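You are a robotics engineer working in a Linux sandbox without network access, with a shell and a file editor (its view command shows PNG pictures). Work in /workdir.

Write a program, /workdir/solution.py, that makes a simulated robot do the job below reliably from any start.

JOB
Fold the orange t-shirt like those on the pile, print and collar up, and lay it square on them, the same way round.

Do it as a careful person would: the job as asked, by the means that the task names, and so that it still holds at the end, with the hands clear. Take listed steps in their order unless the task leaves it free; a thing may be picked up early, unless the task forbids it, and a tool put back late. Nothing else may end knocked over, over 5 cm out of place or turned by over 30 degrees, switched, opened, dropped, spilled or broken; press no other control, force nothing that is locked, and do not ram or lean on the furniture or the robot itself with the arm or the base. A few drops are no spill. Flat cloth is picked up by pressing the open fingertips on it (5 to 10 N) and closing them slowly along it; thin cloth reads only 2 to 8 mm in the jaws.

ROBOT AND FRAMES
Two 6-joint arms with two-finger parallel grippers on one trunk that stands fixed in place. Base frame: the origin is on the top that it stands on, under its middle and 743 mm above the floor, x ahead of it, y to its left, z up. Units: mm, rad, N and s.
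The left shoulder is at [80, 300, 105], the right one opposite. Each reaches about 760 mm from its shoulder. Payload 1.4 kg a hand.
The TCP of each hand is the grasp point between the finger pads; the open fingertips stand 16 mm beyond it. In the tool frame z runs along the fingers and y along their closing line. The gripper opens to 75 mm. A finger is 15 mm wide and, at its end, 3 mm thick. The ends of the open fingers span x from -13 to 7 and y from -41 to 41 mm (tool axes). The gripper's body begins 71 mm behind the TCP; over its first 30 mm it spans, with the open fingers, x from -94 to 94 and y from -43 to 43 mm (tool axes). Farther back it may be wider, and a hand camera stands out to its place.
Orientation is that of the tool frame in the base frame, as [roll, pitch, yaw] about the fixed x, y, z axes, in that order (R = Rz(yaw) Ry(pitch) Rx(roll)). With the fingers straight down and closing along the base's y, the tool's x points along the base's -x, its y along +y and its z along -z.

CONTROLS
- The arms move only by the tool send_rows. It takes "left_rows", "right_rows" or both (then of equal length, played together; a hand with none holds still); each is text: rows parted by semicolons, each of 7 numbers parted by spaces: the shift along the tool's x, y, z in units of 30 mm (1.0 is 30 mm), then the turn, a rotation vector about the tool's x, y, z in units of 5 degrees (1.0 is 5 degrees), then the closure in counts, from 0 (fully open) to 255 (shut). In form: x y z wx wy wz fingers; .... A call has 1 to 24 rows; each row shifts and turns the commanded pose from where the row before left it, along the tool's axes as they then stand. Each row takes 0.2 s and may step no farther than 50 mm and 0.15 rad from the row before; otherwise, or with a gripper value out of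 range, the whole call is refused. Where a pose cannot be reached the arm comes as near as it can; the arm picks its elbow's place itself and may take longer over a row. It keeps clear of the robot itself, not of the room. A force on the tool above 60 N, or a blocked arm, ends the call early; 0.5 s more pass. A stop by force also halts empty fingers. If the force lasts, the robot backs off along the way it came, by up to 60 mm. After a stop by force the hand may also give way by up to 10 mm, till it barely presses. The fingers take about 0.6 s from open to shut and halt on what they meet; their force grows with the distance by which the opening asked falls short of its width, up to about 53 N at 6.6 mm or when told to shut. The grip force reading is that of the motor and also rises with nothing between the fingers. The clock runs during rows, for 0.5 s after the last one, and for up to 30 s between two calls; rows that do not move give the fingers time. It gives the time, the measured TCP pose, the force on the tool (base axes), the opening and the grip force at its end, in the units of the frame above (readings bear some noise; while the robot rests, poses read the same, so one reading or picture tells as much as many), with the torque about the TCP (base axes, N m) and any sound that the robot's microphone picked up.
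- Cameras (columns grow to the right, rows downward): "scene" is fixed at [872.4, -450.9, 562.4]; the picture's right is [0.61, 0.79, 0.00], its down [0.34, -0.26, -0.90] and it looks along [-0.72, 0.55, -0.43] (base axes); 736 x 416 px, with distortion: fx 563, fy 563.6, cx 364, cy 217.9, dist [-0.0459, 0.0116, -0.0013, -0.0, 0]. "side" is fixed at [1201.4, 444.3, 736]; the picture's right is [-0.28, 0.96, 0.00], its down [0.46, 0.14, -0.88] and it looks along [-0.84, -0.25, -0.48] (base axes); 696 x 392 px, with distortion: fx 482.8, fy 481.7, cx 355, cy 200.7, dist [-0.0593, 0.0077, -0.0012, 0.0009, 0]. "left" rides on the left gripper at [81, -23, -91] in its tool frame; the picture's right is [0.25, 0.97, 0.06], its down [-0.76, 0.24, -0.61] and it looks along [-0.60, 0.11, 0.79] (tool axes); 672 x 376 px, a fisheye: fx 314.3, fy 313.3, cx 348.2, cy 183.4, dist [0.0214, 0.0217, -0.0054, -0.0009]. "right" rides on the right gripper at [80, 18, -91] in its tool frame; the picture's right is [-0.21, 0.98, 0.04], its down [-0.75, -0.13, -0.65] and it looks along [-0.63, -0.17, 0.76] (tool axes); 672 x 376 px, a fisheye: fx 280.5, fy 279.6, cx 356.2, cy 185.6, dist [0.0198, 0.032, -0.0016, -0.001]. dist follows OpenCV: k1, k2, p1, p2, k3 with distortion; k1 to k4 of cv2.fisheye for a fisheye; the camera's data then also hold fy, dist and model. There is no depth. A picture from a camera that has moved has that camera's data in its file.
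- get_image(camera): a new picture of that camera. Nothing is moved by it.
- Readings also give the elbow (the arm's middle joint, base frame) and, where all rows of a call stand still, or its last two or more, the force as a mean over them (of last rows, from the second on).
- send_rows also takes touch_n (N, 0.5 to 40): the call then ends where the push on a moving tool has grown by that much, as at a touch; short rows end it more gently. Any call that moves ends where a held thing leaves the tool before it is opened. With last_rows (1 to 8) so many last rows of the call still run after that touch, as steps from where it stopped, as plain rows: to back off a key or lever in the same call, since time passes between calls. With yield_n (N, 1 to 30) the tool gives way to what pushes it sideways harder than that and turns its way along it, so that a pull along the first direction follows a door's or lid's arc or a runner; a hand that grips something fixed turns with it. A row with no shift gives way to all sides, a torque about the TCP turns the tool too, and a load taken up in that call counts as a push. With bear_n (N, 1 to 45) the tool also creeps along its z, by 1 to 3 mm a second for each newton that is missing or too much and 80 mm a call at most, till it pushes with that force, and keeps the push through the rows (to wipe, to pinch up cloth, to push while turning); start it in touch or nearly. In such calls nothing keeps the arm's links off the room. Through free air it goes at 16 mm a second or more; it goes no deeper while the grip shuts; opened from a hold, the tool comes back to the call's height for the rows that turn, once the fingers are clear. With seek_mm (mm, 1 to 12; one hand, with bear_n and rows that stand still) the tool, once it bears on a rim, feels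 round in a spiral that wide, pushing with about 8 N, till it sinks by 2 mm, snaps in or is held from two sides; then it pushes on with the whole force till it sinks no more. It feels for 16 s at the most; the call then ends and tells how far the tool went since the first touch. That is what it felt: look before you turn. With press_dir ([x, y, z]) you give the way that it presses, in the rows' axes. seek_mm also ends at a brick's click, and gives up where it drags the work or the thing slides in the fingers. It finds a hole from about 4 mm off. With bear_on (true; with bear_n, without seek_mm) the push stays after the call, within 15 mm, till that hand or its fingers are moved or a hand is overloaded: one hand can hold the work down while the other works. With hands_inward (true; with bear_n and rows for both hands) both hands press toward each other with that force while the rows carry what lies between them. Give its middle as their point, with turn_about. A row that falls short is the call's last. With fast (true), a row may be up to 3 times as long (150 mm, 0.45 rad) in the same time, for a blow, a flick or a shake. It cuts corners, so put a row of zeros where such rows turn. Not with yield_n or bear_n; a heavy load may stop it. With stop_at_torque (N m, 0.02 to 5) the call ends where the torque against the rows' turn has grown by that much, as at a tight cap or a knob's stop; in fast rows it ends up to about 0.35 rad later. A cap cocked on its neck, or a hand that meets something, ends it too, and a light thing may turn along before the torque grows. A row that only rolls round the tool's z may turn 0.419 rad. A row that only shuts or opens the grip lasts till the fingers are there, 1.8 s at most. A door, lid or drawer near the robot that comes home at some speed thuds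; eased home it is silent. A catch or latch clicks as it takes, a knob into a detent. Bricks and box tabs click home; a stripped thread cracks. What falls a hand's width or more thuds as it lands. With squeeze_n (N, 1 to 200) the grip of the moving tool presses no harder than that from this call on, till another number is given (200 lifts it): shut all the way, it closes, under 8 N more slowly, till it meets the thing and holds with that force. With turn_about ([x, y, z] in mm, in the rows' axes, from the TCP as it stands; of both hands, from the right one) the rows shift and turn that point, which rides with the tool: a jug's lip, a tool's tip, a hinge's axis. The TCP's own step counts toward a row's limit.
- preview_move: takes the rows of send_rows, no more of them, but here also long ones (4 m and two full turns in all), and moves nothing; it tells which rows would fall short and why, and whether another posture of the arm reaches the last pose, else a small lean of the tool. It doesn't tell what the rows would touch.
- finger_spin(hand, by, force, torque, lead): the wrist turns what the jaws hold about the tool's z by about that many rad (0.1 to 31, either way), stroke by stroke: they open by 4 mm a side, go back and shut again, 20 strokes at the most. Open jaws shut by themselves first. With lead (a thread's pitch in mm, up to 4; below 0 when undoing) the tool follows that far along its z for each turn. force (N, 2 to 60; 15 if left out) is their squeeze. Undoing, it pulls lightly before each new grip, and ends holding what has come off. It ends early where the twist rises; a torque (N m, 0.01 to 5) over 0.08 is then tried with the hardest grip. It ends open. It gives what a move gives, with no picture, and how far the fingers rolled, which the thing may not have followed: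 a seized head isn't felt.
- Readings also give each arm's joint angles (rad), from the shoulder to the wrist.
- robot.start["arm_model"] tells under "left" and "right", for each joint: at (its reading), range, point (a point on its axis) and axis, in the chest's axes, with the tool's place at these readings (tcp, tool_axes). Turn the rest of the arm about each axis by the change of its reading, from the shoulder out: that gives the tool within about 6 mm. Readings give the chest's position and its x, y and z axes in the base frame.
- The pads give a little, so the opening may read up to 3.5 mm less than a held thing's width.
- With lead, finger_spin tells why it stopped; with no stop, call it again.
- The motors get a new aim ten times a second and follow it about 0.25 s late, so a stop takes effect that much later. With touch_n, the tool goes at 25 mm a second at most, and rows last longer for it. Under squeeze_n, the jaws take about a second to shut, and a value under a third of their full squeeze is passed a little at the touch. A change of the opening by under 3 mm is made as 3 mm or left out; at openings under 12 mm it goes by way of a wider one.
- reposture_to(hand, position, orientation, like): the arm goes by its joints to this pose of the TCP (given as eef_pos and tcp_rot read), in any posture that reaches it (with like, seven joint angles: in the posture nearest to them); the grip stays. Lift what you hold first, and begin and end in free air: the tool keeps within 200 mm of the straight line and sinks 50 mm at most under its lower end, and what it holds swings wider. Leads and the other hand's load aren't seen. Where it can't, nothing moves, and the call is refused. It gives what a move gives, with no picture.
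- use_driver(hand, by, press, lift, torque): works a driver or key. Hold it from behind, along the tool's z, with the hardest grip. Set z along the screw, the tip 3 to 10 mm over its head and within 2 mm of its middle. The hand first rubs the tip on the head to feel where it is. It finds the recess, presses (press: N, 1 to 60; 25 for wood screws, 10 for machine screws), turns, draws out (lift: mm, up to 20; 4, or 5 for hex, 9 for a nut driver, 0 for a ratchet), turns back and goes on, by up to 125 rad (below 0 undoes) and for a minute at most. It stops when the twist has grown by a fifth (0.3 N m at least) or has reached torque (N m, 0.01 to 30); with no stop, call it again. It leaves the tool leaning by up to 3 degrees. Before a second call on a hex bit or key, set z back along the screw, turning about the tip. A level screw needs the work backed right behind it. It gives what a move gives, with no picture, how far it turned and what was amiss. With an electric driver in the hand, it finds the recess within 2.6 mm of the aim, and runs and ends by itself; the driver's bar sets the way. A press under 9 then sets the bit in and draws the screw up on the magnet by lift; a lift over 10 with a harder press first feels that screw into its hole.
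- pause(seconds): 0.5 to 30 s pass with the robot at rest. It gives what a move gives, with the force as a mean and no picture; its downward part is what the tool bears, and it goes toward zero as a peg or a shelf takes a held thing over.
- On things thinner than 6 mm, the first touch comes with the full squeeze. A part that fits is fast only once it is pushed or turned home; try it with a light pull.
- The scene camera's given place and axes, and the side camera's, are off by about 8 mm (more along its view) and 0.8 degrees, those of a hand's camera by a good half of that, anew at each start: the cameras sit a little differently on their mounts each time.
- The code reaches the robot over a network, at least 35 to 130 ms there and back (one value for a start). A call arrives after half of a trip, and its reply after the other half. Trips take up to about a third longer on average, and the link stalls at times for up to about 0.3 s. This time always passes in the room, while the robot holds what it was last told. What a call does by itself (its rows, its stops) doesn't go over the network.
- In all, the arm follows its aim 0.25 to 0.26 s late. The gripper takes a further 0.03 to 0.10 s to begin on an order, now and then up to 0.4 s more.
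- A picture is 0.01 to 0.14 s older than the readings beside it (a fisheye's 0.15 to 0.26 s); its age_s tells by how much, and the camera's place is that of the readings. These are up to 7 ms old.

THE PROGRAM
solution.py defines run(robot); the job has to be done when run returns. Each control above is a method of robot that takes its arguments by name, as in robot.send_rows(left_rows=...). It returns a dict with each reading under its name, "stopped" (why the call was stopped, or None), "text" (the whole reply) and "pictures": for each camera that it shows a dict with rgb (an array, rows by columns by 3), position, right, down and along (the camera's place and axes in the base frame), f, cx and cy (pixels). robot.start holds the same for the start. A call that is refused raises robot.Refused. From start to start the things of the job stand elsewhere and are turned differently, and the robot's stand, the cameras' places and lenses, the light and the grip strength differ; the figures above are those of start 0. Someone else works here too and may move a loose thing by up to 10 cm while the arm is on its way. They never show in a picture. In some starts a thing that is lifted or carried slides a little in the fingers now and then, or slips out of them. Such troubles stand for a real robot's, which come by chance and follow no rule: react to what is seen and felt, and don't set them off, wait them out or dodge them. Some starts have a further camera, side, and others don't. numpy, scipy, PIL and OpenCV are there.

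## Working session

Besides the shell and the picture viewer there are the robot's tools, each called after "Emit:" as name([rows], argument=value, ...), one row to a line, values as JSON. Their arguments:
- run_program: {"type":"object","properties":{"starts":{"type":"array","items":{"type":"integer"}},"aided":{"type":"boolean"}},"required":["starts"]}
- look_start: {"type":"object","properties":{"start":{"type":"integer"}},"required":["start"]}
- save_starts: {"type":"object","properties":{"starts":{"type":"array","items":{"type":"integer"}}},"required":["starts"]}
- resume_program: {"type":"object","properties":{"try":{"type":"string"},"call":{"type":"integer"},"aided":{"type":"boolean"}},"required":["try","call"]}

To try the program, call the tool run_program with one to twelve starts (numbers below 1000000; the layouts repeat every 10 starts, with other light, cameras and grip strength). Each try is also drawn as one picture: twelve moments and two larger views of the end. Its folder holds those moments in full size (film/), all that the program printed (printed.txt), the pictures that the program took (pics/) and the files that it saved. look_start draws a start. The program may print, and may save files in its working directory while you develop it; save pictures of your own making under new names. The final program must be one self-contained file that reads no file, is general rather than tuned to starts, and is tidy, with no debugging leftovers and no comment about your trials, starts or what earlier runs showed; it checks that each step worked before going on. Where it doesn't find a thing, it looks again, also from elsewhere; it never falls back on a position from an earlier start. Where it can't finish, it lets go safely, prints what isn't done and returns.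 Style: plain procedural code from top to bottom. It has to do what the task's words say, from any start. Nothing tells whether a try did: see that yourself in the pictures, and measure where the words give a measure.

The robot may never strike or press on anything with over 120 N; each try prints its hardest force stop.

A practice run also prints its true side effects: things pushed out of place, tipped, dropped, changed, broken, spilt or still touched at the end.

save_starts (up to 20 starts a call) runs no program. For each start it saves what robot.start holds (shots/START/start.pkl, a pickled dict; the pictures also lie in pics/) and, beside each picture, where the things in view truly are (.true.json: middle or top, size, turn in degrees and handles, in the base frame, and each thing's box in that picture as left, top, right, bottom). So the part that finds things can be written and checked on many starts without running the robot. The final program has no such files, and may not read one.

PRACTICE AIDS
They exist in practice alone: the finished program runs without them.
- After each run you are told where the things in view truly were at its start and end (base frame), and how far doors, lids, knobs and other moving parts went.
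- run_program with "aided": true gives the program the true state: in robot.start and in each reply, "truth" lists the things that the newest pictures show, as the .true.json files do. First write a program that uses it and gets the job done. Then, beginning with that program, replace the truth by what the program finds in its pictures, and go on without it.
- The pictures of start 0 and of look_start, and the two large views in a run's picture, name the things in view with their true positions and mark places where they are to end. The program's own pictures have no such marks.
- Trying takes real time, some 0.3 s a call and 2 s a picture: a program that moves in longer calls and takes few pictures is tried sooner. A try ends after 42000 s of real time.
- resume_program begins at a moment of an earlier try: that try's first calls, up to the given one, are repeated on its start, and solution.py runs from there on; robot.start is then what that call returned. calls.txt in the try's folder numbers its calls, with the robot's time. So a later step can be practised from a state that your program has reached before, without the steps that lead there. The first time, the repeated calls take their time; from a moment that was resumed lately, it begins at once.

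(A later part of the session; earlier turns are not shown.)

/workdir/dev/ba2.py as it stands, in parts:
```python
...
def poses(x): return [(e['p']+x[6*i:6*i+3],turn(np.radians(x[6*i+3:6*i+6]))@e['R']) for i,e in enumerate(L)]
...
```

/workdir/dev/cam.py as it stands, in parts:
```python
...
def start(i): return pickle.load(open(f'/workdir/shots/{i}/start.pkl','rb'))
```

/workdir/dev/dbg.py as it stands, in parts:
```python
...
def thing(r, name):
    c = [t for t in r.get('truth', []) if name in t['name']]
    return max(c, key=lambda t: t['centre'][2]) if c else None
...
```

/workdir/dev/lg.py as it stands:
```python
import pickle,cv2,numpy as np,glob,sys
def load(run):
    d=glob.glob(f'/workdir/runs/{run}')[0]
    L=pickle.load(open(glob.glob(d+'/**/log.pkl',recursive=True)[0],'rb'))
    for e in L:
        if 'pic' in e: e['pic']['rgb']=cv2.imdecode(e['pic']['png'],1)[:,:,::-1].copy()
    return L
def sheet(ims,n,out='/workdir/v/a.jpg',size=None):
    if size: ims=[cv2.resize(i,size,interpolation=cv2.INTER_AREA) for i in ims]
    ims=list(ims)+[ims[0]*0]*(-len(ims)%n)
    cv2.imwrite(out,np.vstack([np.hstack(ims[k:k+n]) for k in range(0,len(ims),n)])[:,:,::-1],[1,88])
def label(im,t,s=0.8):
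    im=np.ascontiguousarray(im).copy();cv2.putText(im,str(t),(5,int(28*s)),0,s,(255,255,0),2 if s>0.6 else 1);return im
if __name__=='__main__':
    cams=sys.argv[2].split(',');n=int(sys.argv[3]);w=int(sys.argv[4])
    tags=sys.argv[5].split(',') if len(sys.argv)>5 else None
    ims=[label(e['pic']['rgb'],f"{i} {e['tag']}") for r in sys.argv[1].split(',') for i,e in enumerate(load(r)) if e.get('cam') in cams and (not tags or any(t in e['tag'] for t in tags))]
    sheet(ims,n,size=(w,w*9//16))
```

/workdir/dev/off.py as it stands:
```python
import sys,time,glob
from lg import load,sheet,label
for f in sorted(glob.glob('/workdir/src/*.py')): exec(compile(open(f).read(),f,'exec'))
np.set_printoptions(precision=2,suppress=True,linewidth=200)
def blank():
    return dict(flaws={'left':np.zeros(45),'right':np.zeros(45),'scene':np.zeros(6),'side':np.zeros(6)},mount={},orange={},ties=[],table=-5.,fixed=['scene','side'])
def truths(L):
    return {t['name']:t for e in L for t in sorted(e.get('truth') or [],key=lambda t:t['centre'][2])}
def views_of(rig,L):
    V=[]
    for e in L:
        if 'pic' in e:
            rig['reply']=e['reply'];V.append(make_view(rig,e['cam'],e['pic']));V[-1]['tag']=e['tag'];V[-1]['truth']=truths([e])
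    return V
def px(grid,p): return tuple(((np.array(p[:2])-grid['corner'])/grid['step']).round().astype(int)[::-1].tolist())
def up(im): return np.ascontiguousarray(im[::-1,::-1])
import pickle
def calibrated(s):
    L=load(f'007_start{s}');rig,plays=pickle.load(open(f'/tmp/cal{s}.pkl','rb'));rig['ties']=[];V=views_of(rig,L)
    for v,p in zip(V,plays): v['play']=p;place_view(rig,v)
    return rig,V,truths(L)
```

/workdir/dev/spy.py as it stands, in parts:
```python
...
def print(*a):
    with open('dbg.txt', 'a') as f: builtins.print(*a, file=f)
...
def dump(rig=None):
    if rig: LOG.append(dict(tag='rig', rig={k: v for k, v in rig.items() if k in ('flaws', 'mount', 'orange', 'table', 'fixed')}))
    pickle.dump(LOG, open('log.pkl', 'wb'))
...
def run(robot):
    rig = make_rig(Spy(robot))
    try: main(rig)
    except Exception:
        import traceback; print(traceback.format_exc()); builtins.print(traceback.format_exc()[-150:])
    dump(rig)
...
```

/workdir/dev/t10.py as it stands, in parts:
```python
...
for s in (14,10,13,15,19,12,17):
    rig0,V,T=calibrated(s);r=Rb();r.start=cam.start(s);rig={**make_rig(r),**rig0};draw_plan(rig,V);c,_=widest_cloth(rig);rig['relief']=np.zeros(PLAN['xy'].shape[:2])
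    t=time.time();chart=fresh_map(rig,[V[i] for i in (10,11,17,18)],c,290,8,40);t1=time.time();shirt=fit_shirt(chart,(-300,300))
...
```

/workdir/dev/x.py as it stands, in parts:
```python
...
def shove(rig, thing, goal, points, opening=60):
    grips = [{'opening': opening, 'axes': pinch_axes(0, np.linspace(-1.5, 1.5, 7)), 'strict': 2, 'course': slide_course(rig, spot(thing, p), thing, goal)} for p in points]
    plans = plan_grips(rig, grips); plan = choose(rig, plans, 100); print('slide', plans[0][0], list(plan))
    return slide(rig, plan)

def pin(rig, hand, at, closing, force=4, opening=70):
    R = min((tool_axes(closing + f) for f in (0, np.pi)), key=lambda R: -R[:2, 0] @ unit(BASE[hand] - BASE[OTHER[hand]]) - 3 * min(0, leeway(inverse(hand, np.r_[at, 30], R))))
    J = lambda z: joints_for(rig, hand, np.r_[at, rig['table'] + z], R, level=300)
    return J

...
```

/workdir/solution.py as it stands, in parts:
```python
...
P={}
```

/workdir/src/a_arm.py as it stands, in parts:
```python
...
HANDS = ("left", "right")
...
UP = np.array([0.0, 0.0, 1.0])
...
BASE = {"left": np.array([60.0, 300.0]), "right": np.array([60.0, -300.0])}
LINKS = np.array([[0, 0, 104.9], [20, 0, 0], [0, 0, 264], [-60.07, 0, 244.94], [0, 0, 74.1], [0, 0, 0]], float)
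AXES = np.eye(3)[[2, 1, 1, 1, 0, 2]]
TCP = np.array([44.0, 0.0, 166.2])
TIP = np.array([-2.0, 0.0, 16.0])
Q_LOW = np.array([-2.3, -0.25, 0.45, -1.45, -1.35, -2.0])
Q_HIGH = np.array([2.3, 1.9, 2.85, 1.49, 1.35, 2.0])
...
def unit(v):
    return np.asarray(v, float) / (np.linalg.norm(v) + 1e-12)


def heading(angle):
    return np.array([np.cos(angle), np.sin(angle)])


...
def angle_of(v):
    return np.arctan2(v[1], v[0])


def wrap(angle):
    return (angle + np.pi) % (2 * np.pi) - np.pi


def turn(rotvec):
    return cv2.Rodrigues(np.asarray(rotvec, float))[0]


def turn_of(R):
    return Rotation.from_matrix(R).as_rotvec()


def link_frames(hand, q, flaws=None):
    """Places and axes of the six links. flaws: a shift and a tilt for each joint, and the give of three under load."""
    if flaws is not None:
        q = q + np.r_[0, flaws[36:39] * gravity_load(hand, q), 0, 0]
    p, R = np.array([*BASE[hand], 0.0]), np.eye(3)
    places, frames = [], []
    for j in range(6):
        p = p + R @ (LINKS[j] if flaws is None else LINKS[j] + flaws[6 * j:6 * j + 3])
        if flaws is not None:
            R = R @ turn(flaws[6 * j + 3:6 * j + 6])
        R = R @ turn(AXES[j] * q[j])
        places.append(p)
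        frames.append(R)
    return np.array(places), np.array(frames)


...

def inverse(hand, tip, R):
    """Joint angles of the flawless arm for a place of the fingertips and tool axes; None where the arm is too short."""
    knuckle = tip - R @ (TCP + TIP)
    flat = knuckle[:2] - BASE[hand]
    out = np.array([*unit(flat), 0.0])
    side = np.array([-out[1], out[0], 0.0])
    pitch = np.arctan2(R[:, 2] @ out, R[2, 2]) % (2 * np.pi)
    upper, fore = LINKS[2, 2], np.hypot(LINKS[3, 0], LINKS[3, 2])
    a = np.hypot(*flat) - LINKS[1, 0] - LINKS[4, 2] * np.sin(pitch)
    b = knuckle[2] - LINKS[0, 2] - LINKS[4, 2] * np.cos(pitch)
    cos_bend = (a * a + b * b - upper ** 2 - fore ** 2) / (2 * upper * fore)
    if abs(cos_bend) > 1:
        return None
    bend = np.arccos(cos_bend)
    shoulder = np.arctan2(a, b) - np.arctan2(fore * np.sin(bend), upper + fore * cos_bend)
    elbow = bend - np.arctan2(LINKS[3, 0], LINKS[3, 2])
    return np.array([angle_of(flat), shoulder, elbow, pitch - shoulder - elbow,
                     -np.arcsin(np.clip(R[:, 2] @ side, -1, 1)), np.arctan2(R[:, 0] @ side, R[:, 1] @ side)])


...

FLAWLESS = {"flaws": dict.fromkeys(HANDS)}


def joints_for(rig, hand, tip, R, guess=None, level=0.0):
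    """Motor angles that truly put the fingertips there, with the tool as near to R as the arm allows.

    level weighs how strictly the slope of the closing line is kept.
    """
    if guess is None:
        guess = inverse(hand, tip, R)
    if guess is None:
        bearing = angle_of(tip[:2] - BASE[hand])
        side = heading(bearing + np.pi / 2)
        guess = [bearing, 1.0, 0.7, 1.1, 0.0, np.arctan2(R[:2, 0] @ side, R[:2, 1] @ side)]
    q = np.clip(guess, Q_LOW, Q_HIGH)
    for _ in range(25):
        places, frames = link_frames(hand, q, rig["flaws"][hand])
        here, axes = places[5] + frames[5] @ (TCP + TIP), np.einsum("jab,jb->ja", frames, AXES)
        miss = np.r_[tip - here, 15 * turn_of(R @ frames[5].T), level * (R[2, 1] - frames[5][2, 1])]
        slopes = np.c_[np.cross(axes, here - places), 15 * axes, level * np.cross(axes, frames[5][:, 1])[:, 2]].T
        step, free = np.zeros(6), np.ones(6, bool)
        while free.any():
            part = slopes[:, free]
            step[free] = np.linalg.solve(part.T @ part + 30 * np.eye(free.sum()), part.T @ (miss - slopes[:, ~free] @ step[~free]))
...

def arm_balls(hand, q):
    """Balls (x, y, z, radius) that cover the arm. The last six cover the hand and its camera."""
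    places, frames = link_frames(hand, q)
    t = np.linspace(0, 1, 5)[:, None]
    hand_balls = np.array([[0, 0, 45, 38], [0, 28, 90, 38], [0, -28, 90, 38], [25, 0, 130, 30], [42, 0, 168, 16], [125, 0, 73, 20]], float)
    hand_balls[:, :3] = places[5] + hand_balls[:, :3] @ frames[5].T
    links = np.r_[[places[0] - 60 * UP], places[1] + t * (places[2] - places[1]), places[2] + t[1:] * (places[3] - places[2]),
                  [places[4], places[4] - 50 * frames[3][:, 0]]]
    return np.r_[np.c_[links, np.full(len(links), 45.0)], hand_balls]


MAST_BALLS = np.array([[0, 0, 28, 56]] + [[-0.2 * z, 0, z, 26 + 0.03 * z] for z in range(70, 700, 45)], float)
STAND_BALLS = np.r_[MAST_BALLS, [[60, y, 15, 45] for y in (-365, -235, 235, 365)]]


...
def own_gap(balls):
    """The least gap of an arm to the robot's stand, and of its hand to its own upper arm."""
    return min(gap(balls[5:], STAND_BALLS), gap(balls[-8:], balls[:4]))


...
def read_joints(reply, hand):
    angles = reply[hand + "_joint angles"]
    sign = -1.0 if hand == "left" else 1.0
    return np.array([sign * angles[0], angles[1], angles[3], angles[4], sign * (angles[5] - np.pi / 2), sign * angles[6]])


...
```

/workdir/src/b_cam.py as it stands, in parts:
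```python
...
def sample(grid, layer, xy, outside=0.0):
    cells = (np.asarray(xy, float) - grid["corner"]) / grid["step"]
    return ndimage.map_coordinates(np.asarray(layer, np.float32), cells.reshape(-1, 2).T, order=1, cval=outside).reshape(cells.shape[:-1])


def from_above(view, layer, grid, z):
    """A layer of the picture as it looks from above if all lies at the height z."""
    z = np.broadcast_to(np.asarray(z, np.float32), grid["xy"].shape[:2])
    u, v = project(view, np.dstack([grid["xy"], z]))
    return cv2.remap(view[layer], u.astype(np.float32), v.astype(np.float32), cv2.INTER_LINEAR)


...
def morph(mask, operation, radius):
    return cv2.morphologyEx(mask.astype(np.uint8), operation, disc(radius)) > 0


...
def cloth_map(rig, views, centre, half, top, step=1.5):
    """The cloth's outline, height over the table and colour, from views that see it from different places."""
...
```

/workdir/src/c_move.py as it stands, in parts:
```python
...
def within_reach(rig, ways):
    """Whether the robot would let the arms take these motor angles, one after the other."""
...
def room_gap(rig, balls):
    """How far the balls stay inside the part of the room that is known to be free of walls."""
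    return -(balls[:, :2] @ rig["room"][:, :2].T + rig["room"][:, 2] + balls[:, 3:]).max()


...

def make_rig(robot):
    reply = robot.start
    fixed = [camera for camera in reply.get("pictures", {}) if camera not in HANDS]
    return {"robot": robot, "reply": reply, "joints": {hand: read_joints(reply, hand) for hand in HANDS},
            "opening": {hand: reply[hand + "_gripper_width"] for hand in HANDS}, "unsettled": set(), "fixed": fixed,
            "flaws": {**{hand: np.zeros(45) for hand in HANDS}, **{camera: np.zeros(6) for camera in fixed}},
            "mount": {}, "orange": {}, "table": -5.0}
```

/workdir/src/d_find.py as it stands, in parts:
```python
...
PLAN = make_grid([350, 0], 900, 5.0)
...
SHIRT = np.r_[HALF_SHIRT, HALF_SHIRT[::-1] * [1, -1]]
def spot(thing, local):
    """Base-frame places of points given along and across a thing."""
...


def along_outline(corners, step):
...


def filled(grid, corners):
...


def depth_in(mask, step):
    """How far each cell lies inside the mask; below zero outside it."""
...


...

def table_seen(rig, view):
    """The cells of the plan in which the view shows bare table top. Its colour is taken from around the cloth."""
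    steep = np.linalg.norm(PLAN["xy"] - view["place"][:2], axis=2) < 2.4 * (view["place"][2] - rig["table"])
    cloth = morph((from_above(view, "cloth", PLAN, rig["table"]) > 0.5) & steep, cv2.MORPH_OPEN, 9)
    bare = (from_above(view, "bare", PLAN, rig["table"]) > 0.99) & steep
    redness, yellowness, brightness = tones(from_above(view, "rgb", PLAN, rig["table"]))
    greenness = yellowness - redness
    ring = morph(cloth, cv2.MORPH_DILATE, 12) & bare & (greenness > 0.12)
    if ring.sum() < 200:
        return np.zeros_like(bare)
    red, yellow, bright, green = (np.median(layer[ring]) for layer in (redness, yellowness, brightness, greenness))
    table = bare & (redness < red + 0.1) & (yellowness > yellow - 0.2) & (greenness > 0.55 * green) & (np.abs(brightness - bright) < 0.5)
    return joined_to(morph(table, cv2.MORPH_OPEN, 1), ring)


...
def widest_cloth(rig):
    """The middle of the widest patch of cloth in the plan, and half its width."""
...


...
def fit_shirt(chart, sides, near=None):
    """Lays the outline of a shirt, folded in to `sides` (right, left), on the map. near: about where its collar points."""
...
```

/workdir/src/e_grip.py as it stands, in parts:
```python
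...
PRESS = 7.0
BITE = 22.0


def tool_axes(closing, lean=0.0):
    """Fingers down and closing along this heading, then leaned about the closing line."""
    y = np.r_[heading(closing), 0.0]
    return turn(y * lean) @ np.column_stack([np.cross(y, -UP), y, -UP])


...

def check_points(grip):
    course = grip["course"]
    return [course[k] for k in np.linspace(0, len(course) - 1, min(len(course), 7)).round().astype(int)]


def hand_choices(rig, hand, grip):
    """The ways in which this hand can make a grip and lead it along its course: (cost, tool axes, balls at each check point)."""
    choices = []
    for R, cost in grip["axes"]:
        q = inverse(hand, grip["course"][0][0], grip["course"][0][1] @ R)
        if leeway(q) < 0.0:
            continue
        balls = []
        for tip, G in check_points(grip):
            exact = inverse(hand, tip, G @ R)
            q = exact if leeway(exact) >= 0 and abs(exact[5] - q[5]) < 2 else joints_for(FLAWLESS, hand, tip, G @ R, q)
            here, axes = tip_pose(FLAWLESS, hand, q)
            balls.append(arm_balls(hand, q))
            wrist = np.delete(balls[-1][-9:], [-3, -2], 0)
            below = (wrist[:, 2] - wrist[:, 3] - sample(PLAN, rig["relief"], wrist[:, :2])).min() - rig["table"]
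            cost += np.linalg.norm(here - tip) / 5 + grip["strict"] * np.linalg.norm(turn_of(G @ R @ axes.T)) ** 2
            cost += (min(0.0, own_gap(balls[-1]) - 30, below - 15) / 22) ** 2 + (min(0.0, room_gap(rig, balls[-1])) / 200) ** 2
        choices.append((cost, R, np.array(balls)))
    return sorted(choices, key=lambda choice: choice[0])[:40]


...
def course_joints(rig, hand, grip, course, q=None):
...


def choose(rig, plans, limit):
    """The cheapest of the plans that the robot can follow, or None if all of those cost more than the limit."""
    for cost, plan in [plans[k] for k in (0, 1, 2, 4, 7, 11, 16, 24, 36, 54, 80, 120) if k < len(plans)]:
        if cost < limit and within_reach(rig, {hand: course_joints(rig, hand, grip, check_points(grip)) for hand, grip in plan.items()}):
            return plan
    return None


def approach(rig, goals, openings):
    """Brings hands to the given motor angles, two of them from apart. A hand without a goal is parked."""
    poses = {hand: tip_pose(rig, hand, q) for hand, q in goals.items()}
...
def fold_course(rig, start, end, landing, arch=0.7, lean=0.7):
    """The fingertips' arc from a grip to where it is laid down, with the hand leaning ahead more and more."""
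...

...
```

View /workdir/v/a.jpg

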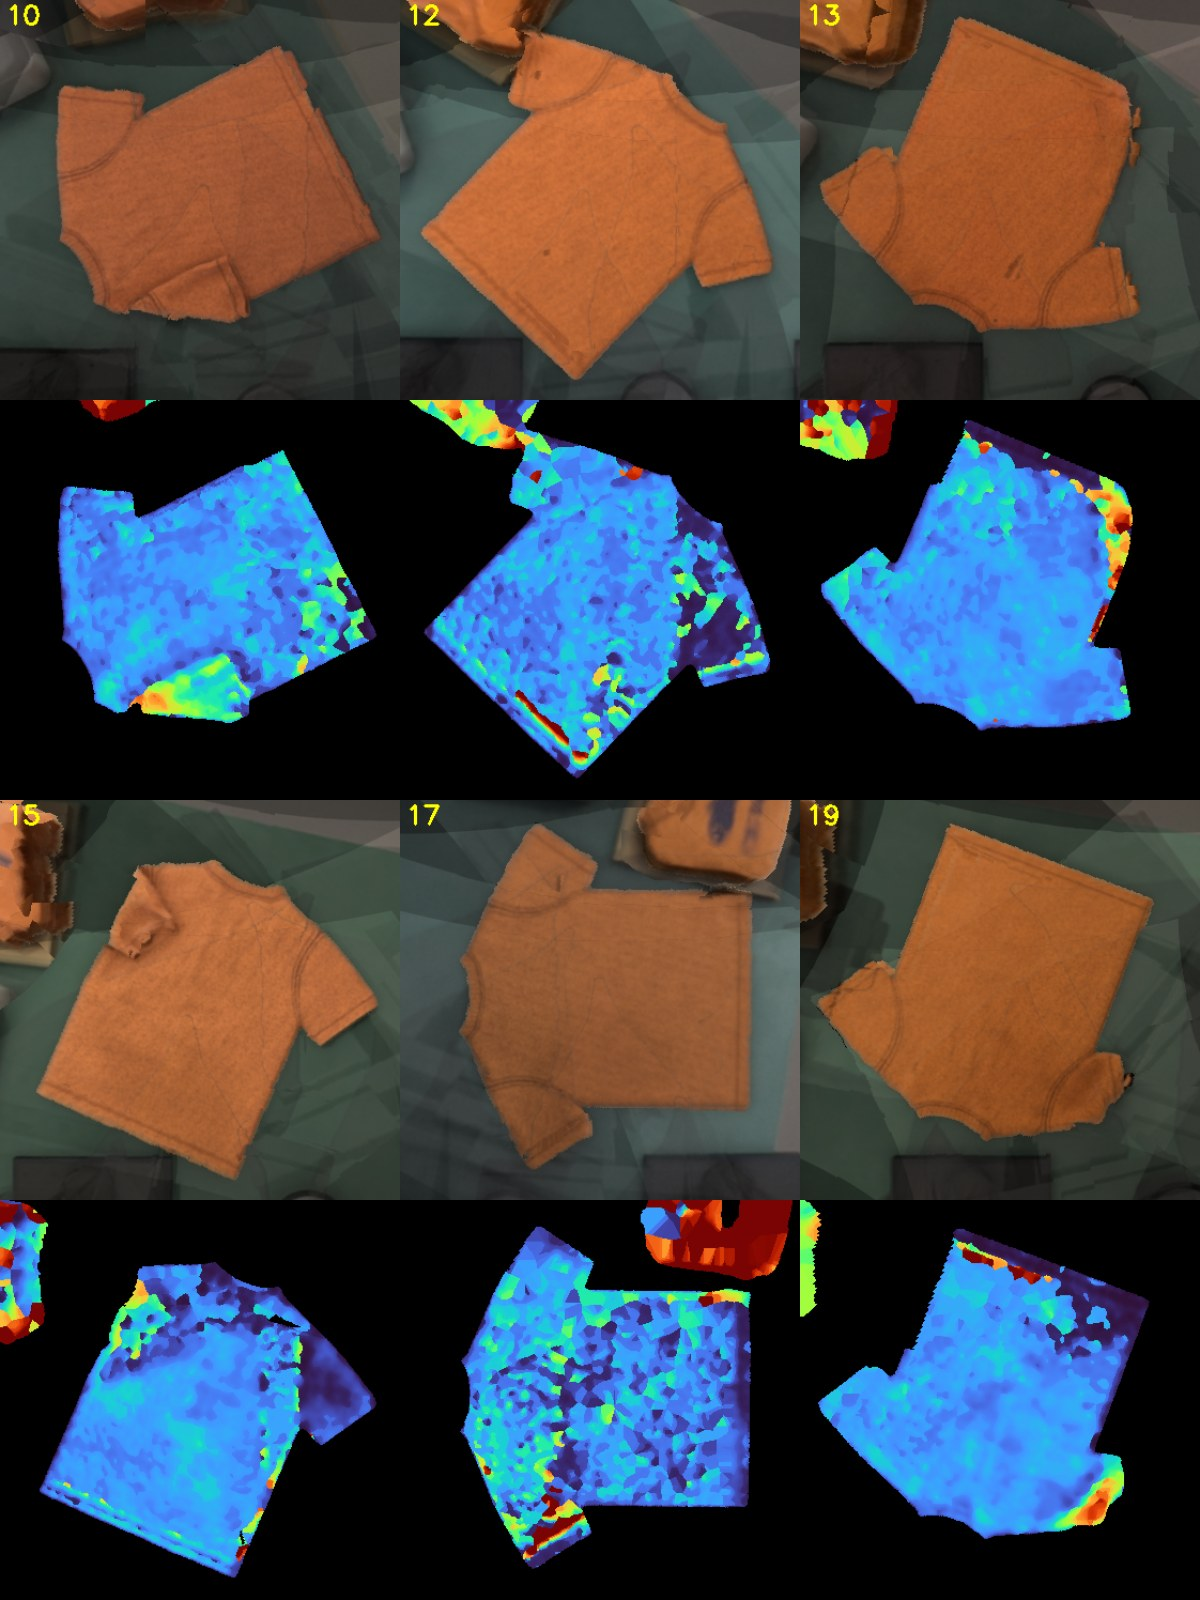

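```bash
cd /workdir && cp -r src /tmp/src_old && python - <<'EOF'
import re
def sub(path, old, new):
    s=open(path).read(); assert s.count(old)==1,(path,old[:60],s.count(old)); open(path,'w').write(s.replace(old,new))
def fn(path, name, new):
    s=open(path).read(); m=re.search(r'^def %s\(.*?(?=^\S|\Z)'%name, s[0:], re.S|re.M)
    m=re.search(r'^def %s\(.*\n(?:(?:[ \t].*)?\n)*?(?=\n*(?:\S|\Z))'%name, s, re.M); assert m,name
    open(path,'w').write(s[:m.start()]+new.strip('\n')+'\n'+s[m.end():] if new.strip() else s[:m.start()]+s[m.end():].lstrip('\n'))
import inspect
open('dev/ed.py','w').write('''import re,glob
def find(pat):
    f=[p for p in sorted(glob.glob('/workdir/src/*.py')) if pat in open(p).read()]; assert len(f)==1,(pat[:70],f); return f[0]
def sub(old,new):
    path=find(old);s=open(path).read(); assert s.count(old)==1,(path,old[:60],s.count(old)); open(path,'w').write(s.replace(old,new))
def fn(name,new):
    path=find('def %s('%name);s=open(path).read()
    m=re.search(r'^def %s\\(.*\\n(?:(?:[ \\t].*)?\\n)*?(?=\\n*(?:\\S|\\Z))'%name,s,re.M); assert m,name
    open(path,'w').write(s[:m.start()]+new.strip('\\n')+'\\n'+s[m.end():] if new.strip() else (s[:m.start()]+s[m.end():].lstrip('\\n')).rstrip('\\n')+'\\n')
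''')
EOF
cd dev && python - <<'EOF'
from ed import *
fn('turn','''
def turn(rotvec):
    rotvec = np.asarray(rotvec, float)
    if rotvec.ndim == 1:
        return cv2.Rodrigues(rotvec)[0]
    return Rotation.from_rotvec(rotvec.reshape(-1, 3)).as_matrix().reshape(*rotvec.shape, 3)
''')
sub("p, R = np.array([*BASE[hand], 0.0]), np.eye(3)","p, R = np.zeros_like(q[..., :3]) + [*BASE[hand], 0.0], np.eye(3)")
sub("R = R @ turn(AXES[j] * q[j])","R = R @ turn(AXES[j] * q[..., j, None])")
fn('inverse','''
def inverse(hand, tip, R):
    """Joint angles of the flawless arm for places of the fingertips and tool axes. Out of reach, they leave their ranges."""
    x, y, z = np.moveaxis(tip - R @ (TCP + TIP) - [*BASE[hand], LINKS[0, 2]], -1, 0)
    bearing = np.arctan2(y, x)
    local = turn(-UP * bearing[..., None]) @ R
    pitch = np.arctan2(local[..., 0, 2], local[..., 2, 2]) % (2 * np.pi)
    upper, fore = LINKS[2, 2], np.hypot(LINKS[3, 0], LINKS[3, 2])
    a, b = np.hypot(x, y) - LINKS[1, 0] - LINKS[4, 2] * np.sin(pitch), z - LINKS[4, 2] * np.cos(pitch)
    span = np.clip(np.hypot(a, b), 136.0, 513.3)
    bend = np.arccos((span ** 2 - upper ** 2 - fore ** 2) / (2 * upper * fore))
    shoulder = np.arctan2(a, b) - np.arctan2(fore * np.sin(bend), upper + fore * np.cos(bend))
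    elbow = bend - np.arctan2(LINKS[3, 0], LINKS[3, 2])
    return np.stack([bearing, shoulder, elbow + (span - np.hypot(a, b)) / 120, pitch - shoulder - elbow,
                     -np.arcsin(np.clip(local[..., 1, 2], -1, 1)), np.arctan2(local[..., 1, 0], local[..., 1, 1])], -1)
''')
fn('leeway','''
def overreach(q, margin=0.0):
    """By how much the joints leave their ranges."""
    return np.linalg.norm(q - np.clip(q, Q_LOW + margin, Q_HIGH - margin), axis=-1)
''')
sub('''FLAWLESS = {"flaws": dict.fromkeys(HANDS)}


''','')
sub('''    if guess is None:
        guess = inverse(hand, tip, R)
    if guess is None:
        bearing = angle_of(tip[:2] - BASE[hand])
        side = heading(bearing + np.pi / 2)
        guess = [bearing, 1.0, 0.7, 1.1, 0.0, np.arctan2(R[:2, 0] @ side, R[:2, 1] @ side)]
    q = np.clip(guess, Q_LOW, Q_HIGH)
''','''    q = np.clip(inverse(hand, tip, R) if guess is None else guess, Q_LOW, Q_HIGH)
''')
fn('arm_balls','''
# Balls that cover an arm: link, place in it, radius. The last six cover the hand and its camera.
ARM_BALLS = np.array([[0, 0, 0, -60, 45]] + [[1, *(t * LINKS[2]), 45] for t in (0, 0.25, 0.5, 0.75, 1)]
                     + [[2, *(t * LINKS[3]), 45] for t in (0.25, 0.5, 0.75, 1)] + [[4, 0, 0, 0, 45], [3, -50, 0, 74, 45]]
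                     + [[5, 0, 0, 45, 38], [5, 0, 28, 90, 38], [5, 0, -28, 90, 38], [5, 25, 0, 130, 30], [5, 42, 0, 168, 16], [5, 125, 0, 73, 20]])
''')
sub('''[5, 125, 0, 73, 20]])


MAST''','''[5, 125, 0, 73, 20]])
MAST''')
fn('gap','''
def arm_balls(hand, q):
    """Balls (x, y, z, radius) that cover the arm."""
    places, frames = link_frames(hand, q)
    links = ARM_BALLS[:, 0].astype(int)
    centres = np.moveaxis(places[links], 0, -2) + np.einsum("n...ab,nb->...na", frames[links], ARM_BALLS[:, 1:4])
    return np.concatenate([centres, np.zeros_like(centres[..., :1]) + ARM_BALLS[:, 4:]], -1)


def gap(a, b):
    """The least distance between two sets of balls."""
    a, b = a[..., :, None, :], b[..., None, :, :]
    return (np.sqrt(sum((a[..., k] - b[..., k]) ** 2 for k in range(3))) - a[..., 3] - b[..., 3]).min((-1, -2))
''')
sub("return min(gap(balls[5:], STAND_BALLS), gap(balls[-8:], balls[:4]))","return np.minimum(gap(balls[..., 5:, :], STAND_BALLS), gap(balls[..., -8:, :], balls[..., :4, :]))")
sub('return -(balls[:, :2] @ rig["room"][:, :2].T + rig["room"][:, 2] + balls[:, 3:]).max()','return -(balls[..., :2] @ rig["room"][:, :2].T + rig["room"][:, 2] + balls[..., 3:]).max((-1, -2))')
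fn('draw_plan','''
def draw_plan(rig, views, known=False):
    """Notes where the views show table, cloth and other things, and from that the part of the room that has no walls.

    known: the cells that were free table before.
    """
    table = np.any([table_seen(rig, view) for view in views], 0)
    cloth, bare = (sum(from_above(view, layer, PLAN, rig["table"]) * steep_part(rig, view) for view in views) for layer in ("cloth", "bare"))
    rig["top"] = (known | table) & ~morph((bare > 1.9) & (cloth < 0.1) & ~table, cv2.MORPH_OPEN, 3)
    rig["cloth"] = cloth > 0.5 + bare
    balls = np.vstack([arm_balls(hand, q) for hand, q in rig["first"].items()])
    rims = balls[:, None, :2] + (balls[:, None, 3:] + 25) * heading(np.arange(16) * np.pi / 8).T
    inner = morph(morph(rig["top"] | morph(rig["cloth"], cv2.MORPH_OPEN, 12), cv2.MORPH_CLOSE, 8), cv2.MORPH_ERODE, 6)
    cameras = [view["place"][:2] for view in views]
    rig["room"] = ConvexHull(np.vstack([*rims, PLAN["xy"][inner], cameras, *rig["fixed"].values()])).equations
''')
sub('''def table_seen(rig, view):
    """The cells of the plan in which the view shows bare table top. Its colour is taken from around the cloth."""
    steep = np.linalg.norm(PLAN["xy"] - view["place"][:2], axis=2) < 2.4 * (view["place"][2] - rig["table"])
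''','''def steep_part(rig, view):
    return np.linalg.norm(PLAN["xy"] - view["place"][:2], axis=2) < 2.4 * (view["place"][2] - rig["table"])


def table_seen(rig, view):
    """The cells of the plan in which the view shows bare table top. Its colour is taken from around the cloth."""
    steep = steep_part(rig, view)
''')
fn('make_rig','''
def make_rig(robot):
    reply = robot.start
    fixed = {camera: np.array(picture["position"][:2]) for camera, picture in reply.get("pictures", {}).items() if camera not in HANDS}
    joints = {hand: read_joints(reply, hand) for hand in HANDS}
    return {"robot": robot, "reply": reply, "first": dict(joints), "joints": joints, "unsettled": set(), "fixed": fixed,
            "opening": {hand: reply[hand + "_gripper_width"] for hand in HANDS}, "mount": {}, "orange": {}, "table": -5.0,
            "flaws": {**{hand: np.zeros(45) for hand in HANDS}, **{camera: np.zeros(6) for camera in fixed}}}
''')
fn('pinch_axes','''
def pinch_axes(out, twists, leans=np.linspace(-0.8, 0.8, 9)):
    """The tool axes that can pinch an edge which faces the heading `out`, and their costs."""
    flip, twist, lean = np.array(list(itertools.product((0, np.pi), twists, leans))).T
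    return tool_axes(out + flip + twist, lean), twist ** 2 + 0.7 * lean ** 2
''')
fn('tool_axes','''
def tool_axes(closing, lean=0.0):
    """Fingers down and closing along this heading, then leaned about the closing line."""
    return turn(np.multiply.outer(closing, UP)) @ [[0, 1, 0], [1, 0, 0], [0, 0, -1]] @ turn(np.multiply.outer(lean, AXES[1]))
''')
fn('check_points','''
def check_points(grip):
    """A few poses of a grip: with the fingers still open, and along its course."""
    course = grip["course"]
    first = (course[0][0] + 0.8 * grip["opening"] * np.r_[grip["out"], 0], course[0][1])
    return [first] + [course[k] for k in np.linspace(0, len(course) - 1, 7).round().astype(int)]


def obstacle_gap(rig, balls):
    """How far the balls stay from all that may stand on the table."""
    beside, over = sample(PLAN, rig["free"], balls[..., :2], -50), balls[..., 2] - rig["table"] - OBSTACLE_HEIGHT
    return (np.where((beside > 0) & (over > 0), np.hypot(beside, over), np.maximum(beside, over)) - balls[..., 3]).min(-1)


def crowding(rig, balls):
    """A cost for an arm that comes close to the robot itself, the table, things on it, or where walls may be."""
    wrist = balls[..., [-9, -8, -7, -6, -1], :]
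    low = (wrist[..., 2] - wrist[..., 3]).min(-1) - rig["table"]
    tight = np.minimum.reduce([own_gap(balls) - 35, low - 15, obstacle_gap(rig, balls[..., -9:, :]) - 18])
    return (np.minimum(tight, 0) / 15) ** 2 + (np.minimum(room_gap(rig, balls), 0) / 200) ** 2
''')
fn('hand_choices','''
def hand_choices(rig, hand, grip, count):
    """The best ways in which this hand can make a grip and lead it along its course: costs, tool axes, balls at the check points."""
    axes, costs = grip["axes"]
    tips, turns = map(np.array, zip(*check_points(grip)))
    q = inverse(hand, tips, turns @ axes[:, None])
    costs = costs + (overreach(q[:, :2], 0.05).max(1) / 0.06) ** 2 + grip["strict"] * (overreach(q) ** 2).sum(1)
    best = np.argsort(costs)[:2 * count]
    balls = arm_balls(hand, q[best])
    costs = costs[best] + crowding(rig, balls).sum(1)
    order = np.argsort(costs)[:count]
    return costs[order], axes[best[order]], balls[order, :, 7:]
''')
fn('plan_grips','''
def plan_grips(rig, grips, count=16):
    """Ways to share one or two grips among the hands, the cheapest first: (cost, each hand's grip with its tool axes)."""
    plans = []
    for order in itertools.permutations(HANDS, len(grips)):
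        if grips[0].get("hand", order[0]) != order[0]:
            continue
        costs, axes, balls = zip(*(hand_choices(rig, hand, grip, count) for hand, grip in zip(order, grips)))
        total = costs[0]
        if len(grips) == 2:
            total = np.add.outer(*costs) + (np.minimum(gap(balls[0][:, None], balls[1][None]).min(-1) - 40, 0) / 20) ** 2
        for picks in np.ndindex(total.shape):
            plans.append((total[picks], {hand: {**grip, "R": R[k]} for hand, grip, R, k in zip(order, grips, axes, picks)}))
    return sorted(plans, key=lambda plan: plan[0])
''')
fn('choose','''
def choose(rig, plans, limit):
    """The cheapest of the plans that the robot can follow, or None if all of those cost more than the limit."""
    for cost, plan in [plans[k] for k in (0, 1, 2, 3, 5, 7, 11, 16, 24, 36, 54, 80, 120) if k < len(plans) and plans[k][0] < limit]:
        ways = {hand: np.array(course_joints(rig, hand, grip, check_points(grip))) for hand, grip in plan.items()}
        balls = [arm_balls(hand, way) for hand, way in ways.items()]
        if min(obstacle_gap(rig, b[:, -9:]).min() for b in balls) > 0 and (len(balls) == 1 or gap(*balls).min() > 12) and within_reach(rig, ways):
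            return plan
    return None
''')
sub("BITE = 22.0\n","BITE = 22.0\nOBSTACLE_HEIGHT = 72.0\n")
EOF
sed -i "s/fixed=\['scene','side'\])/fixed={},first={h:np.array([0,.45,1.33,1.38,0,0]) for h in HANDS},joints={h:PARKED.copy() for h in HANDS})/; s/rig\['ties'\]=\[\];/rig.update({k:blank()[k] for k in ('fixed','first','joints')});/" off.py
cat > t15.py <<'EOF'
from off import *
A=[];S={}
for s in range(10,20):
    rig,V,T=calibrated(s)
    W=[v for v in V if v['tag']=='cal' or v['camera'] not in HANDS or v['tag']=='pile'] if s!=16 else V
    draw_plan(rig,W);c=widest_cloth(rig)[0]
    ch=cloth_map(rig,[v for v in V[4:] if v['place'][2]>380 and 'pile' not in v['tag']][-6:],c,290,20);sh=fit_shirt(ch,(-300,300))
    rig['top']|=filled(PLAN,spot(sh,SHIRT))&rig['cloth'];rig['free']=depth_in(morph(rig['top'],cv2.MORPH_CLOSE,3),5)
    S[s%10]=({k:rig[k] for k in ('top','free','room','table','flaws','mount','cloth','joints')},{k:v for k,v in sh.items() if k!='chart'},T)
    im=np.zeros((*rig['top'].shape,3),'u1');im[rig['free']>0]=(40,110,60);im[rig['cloth']]=(200,110,40)
    im=cv2.resize(im,None,fx=2,fy=2,interpolation=0);P=lambda p:tuple(2*k for k in px(PLAN,p))
    cv2.polylines(im,[np.array([P(p) for p in spot(sh,SHIRT)])],True,(255,255,0))
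    for b in [*BASE.values(),(0,0)]: cv2.circle(im,P(b),5,(255,0,0),-1)
    A.append(label(up(im)[160:560,60:660],s))
pickle.dump(S,open('/workdir/dev/plans.pkl','wb'))
sheet(A,4,size=(450,300))
EOF
python t15.py
```

```text
(no output)
```

View /workdir/v/a.jpg

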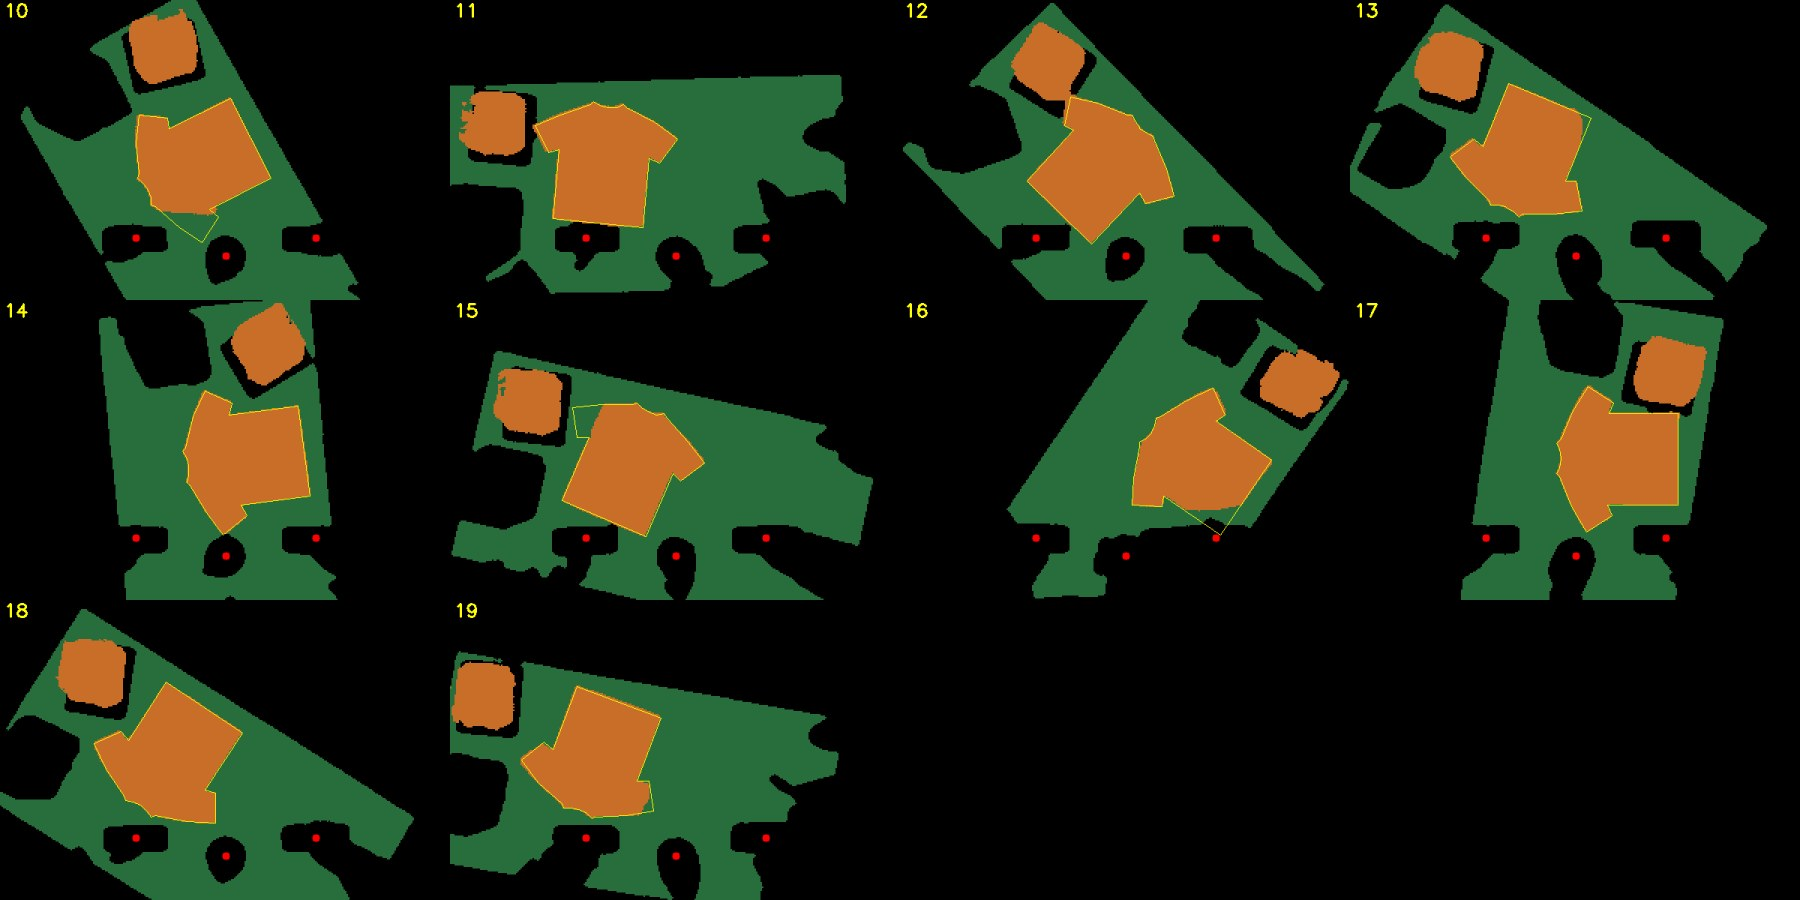

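```bash
cd /workdir/dev && cat > ../src/f_fold.py <<'EOF'


# ---------------------------------------------------------------- making room for a step

def footing(rig, outline, poses):
    """Costs for an outline that lies beyond the free table at these poses (x, y, angle)."""
    ahead = np.moveaxis(heading(poses[..., 2, None]), 0, -1)
    xy = poses[..., None, :2] + outline[:, :1] * ahead + outline[:, 1:] * ahead[..., ::-1] * [-1, 1]
    return ((np.minimum(sample(PLAN, rig["free"], xy, -50) - 10, 0) / 25) ** 2).sum(-1)


def moved(thing, pose):
    return {**thing, "centre": pose[:2], "angle": pose[2]}


def best_place(rig, thing, grips_at):
    """Where the thing should be slid so that the grips that grips_at gives for it are easy: the cost, and the thing there."""
    outline = along_outline(thing["outline"] * thing["scale"], 45)
    here = np.r_[thing["centre"], thing["angle"]]
    steps = np.stack(np.meshgrid(np.arange(-15, 16), np.arange(-22, 23), np.arange(-18, 19)), -1).reshape(-1, 3)
    moves = steps * [20, 20, np.pi / 18]
    inside = sample(PLAN, rig["free"], here[:2] + moves[:, :2]) > 0.4 * np.ptp(outline[outline[:, 0] < 0, 1])
    steps, moves = steps[inside], moves[inside]
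    effort = np.linalg.norm(moves / [700, 700, 2.5], axis=1) + 0.4 * moves.any(1) + footing(rig, outline, here + moves)
    steps, moves, effort = (a[effort < 12] for a in (steps, moves, effort))
    for t in (0.2, 0.4, 0.6, 0.8):
        effort += 0.15 * np.maximum(footing(rig, outline, here + t * moves) - footing(rig, outline, here), 0)
    costs = {}

    def cost_at(k):
        if k not in costs:
            costs[k] = effort[k] + plan_grips(rig, grips_at(moved(thing, here + moves[k])), 5)[0][0]
        return costs[k]

    left, least = effort.copy(), 50.0
    while len(left) and left.min() < least and len(costs) < 300:
        k = left.argmin()
        least = min(least, cost_at(k))
        left[np.abs(steps - steps[k]).sum(1) <= (2 if costs[k] < 15 else 4)] = np.inf
    for _ in range(3):
        for best in sorted(costs, key=costs.get)[:2]:
            for k in np.flatnonzero((np.abs(steps - steps[best]).sum(1) == 1) & (effort < costs[best])):
                cost_at(k)
    if not costs:
        return np.inf, thing
    best = min(costs, key=costs.get)
    return costs[best], moved(thing, here + moves[best])


# ---------------------------------------------------------------- folding

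def fold_grip(rig, thing, at, toward, end, landing, opening=40.0, twists=(-0.6, -0.3, 0, 0.3, 0.6), arch=0.7, lean=1.0):
    """A pinch at a point of the thing, at an edge that faces `toward`, which is then laid over to the point `end`."""
    out = unit(spot(thing, toward) - thing["centre"])
    return {"out": out, "opening": opening, "axes": pinch_axes(angle_of(out), twists), "strict": 0.3,
            "course": fold_course(rig, spot(thing, at), spot(thing, end), landing, arch, lean)}
EOF
cat > t16.py <<'EOF'
from off import *
S=pickle.load(open('plans.pkl','rb'));A=[]
PA={0:103,1:174,2:148,3:165,4:121,5:173,6:58,7:76,8:171,9:175}
def clipped(s,sides): return {**s,'outline':np.c_[SHIRT[:,0],np.clip(SHIRT[:,1],*sides)]}
for L in map(int,sys.argv[1]):
    rig,s,T=S[L];sides=[-300,300];s=clipped(s,sides);t0=time.time()
    im=np.zeros((*rig['top'].shape,3),'u1');im[rig['free']>0]=(40,90,60)
    im=cv2.resize(im,None,fx=2,fy=2,interpolation=0);P=lambda p:tuple(2*k for k in px(PLAN,p))
    def show(s,c,name,cost,g):
        cv2.polylines(im,[np.array([P(p) for p in spot(s,s['outline'])])],True,c)
        if g: print('  %s %.1f/%.1f (%d,%d) %d'%(name,cost,plan_grips(rig,g(s))[0][0],*s['centre'],np.degrees(wrap(s['angle']))),end=' |')
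    print(L,s['centre'].round(),int(np.degrees(wrap(s['angle']))),end='');show(s,(120,120,120),'',0,None)
    side=lambda d:(lambda t:[fold_grip(rig,t,(65,202*d),(-.53,.85*d),(65,-20*d),18),fold_grip(rig,t,(-178,129*d),(0,d),(-178,53*d),18)])
    R=[(best_place(rig,s,side(d)),d) for d in (1,-1)];(c,s),d=min(R,key=lambda r:r[0][0]);show(s,(255,255,0),'A%d'%d,c,side(d))
    sides[(d+1)//2]=80*d;s=clipped(s,sides);c,s=best_place(rig,s,side(-d));show(s,(0,255,255),'B',c,side(-d))
    half=lambda t:[fold_grip(rig,t,(170,60*d),(1,0),(-165,60*d),35,50,(-.3,0,.3),.8,.9) for d in (1,-1)]
    s=clipped(s,(-80,80));c,s=best_place(rig,s,half);show(s,(255,80,255),'H',c,half)
    print(' %.0fs'%(time.time()-t0));A.append(label(up(im)[200:530,130:570],L))
sheet(A,5,size=(360,270))
EOF
python t16.py 0123456789
```

```text
0 [303.  95.] 116  A-1 1.0/0.4 (262,55) 96 |  B 1.3/0.5 (382,95) 56 |  H 3.0/1.9 (362,75) 156 | 2s
1 [310. 242.] -5  A-1 1.1/0.6 (349,182) 14 |  B 1.1/0.4 (369,162) 54 |  H 2.9/1.8 (349,82) 154 | 4s
2 [291.  84.] -43  A-1 1.6/1.1 (331,63) -53 |  B 1.9/0.5 (231,123) -153 |  H 2.6/2.0 (351,3) -153 | 2s
3 [334. 162.] 157  A1 1.3/0.8 (294,81) 157 |  B 0.9/0.4 (274,41) 137 |  H 2.8/1.9 (354,41) -152 | 2s
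4 [324. -62.] 97  A-1 0.6/0.0 (283,57) 87 |  B 1.0/0.5 (363,37) 97 |  H 3.1/2.2 (343,17) 147 | 3s
5 [308. 163.] -22  A1 1.2/0.2 (268,-37) -82 |  B 1.0/0.4 (348,-17) -92 |  H 2.6/1.9 (328,-37) -142 | 3s
6 [ 307. -237.] 55  A1 1.2/0.5 (367,-36) 85 |  B 0.8/0.1 (287,-116) 105 |  H 3.2/2.1 (387,-96) -154 | 4s
7 [ 323. -139.] 89  A-1 0.6/0.0 (262,1) 89 |  B 1.0/0.4 (342,41) 99 |  H 3.0/1.9 (342,-18) -150 | 2s
8 [326. 182.] 146  A1 1.4/0.7 (286,62) 146 |  B 0.9/0.1 (266,102) 96 |  H 3.0/2.0 (366,142) 156 | 2s
9 [329. 259.] 159  A-1 0.9/0.0 (288,79) 99 |  B 1.1/0.5 (348,-60) 89 |  H 2.5/1.7 (328,59) 149 | 3s
```

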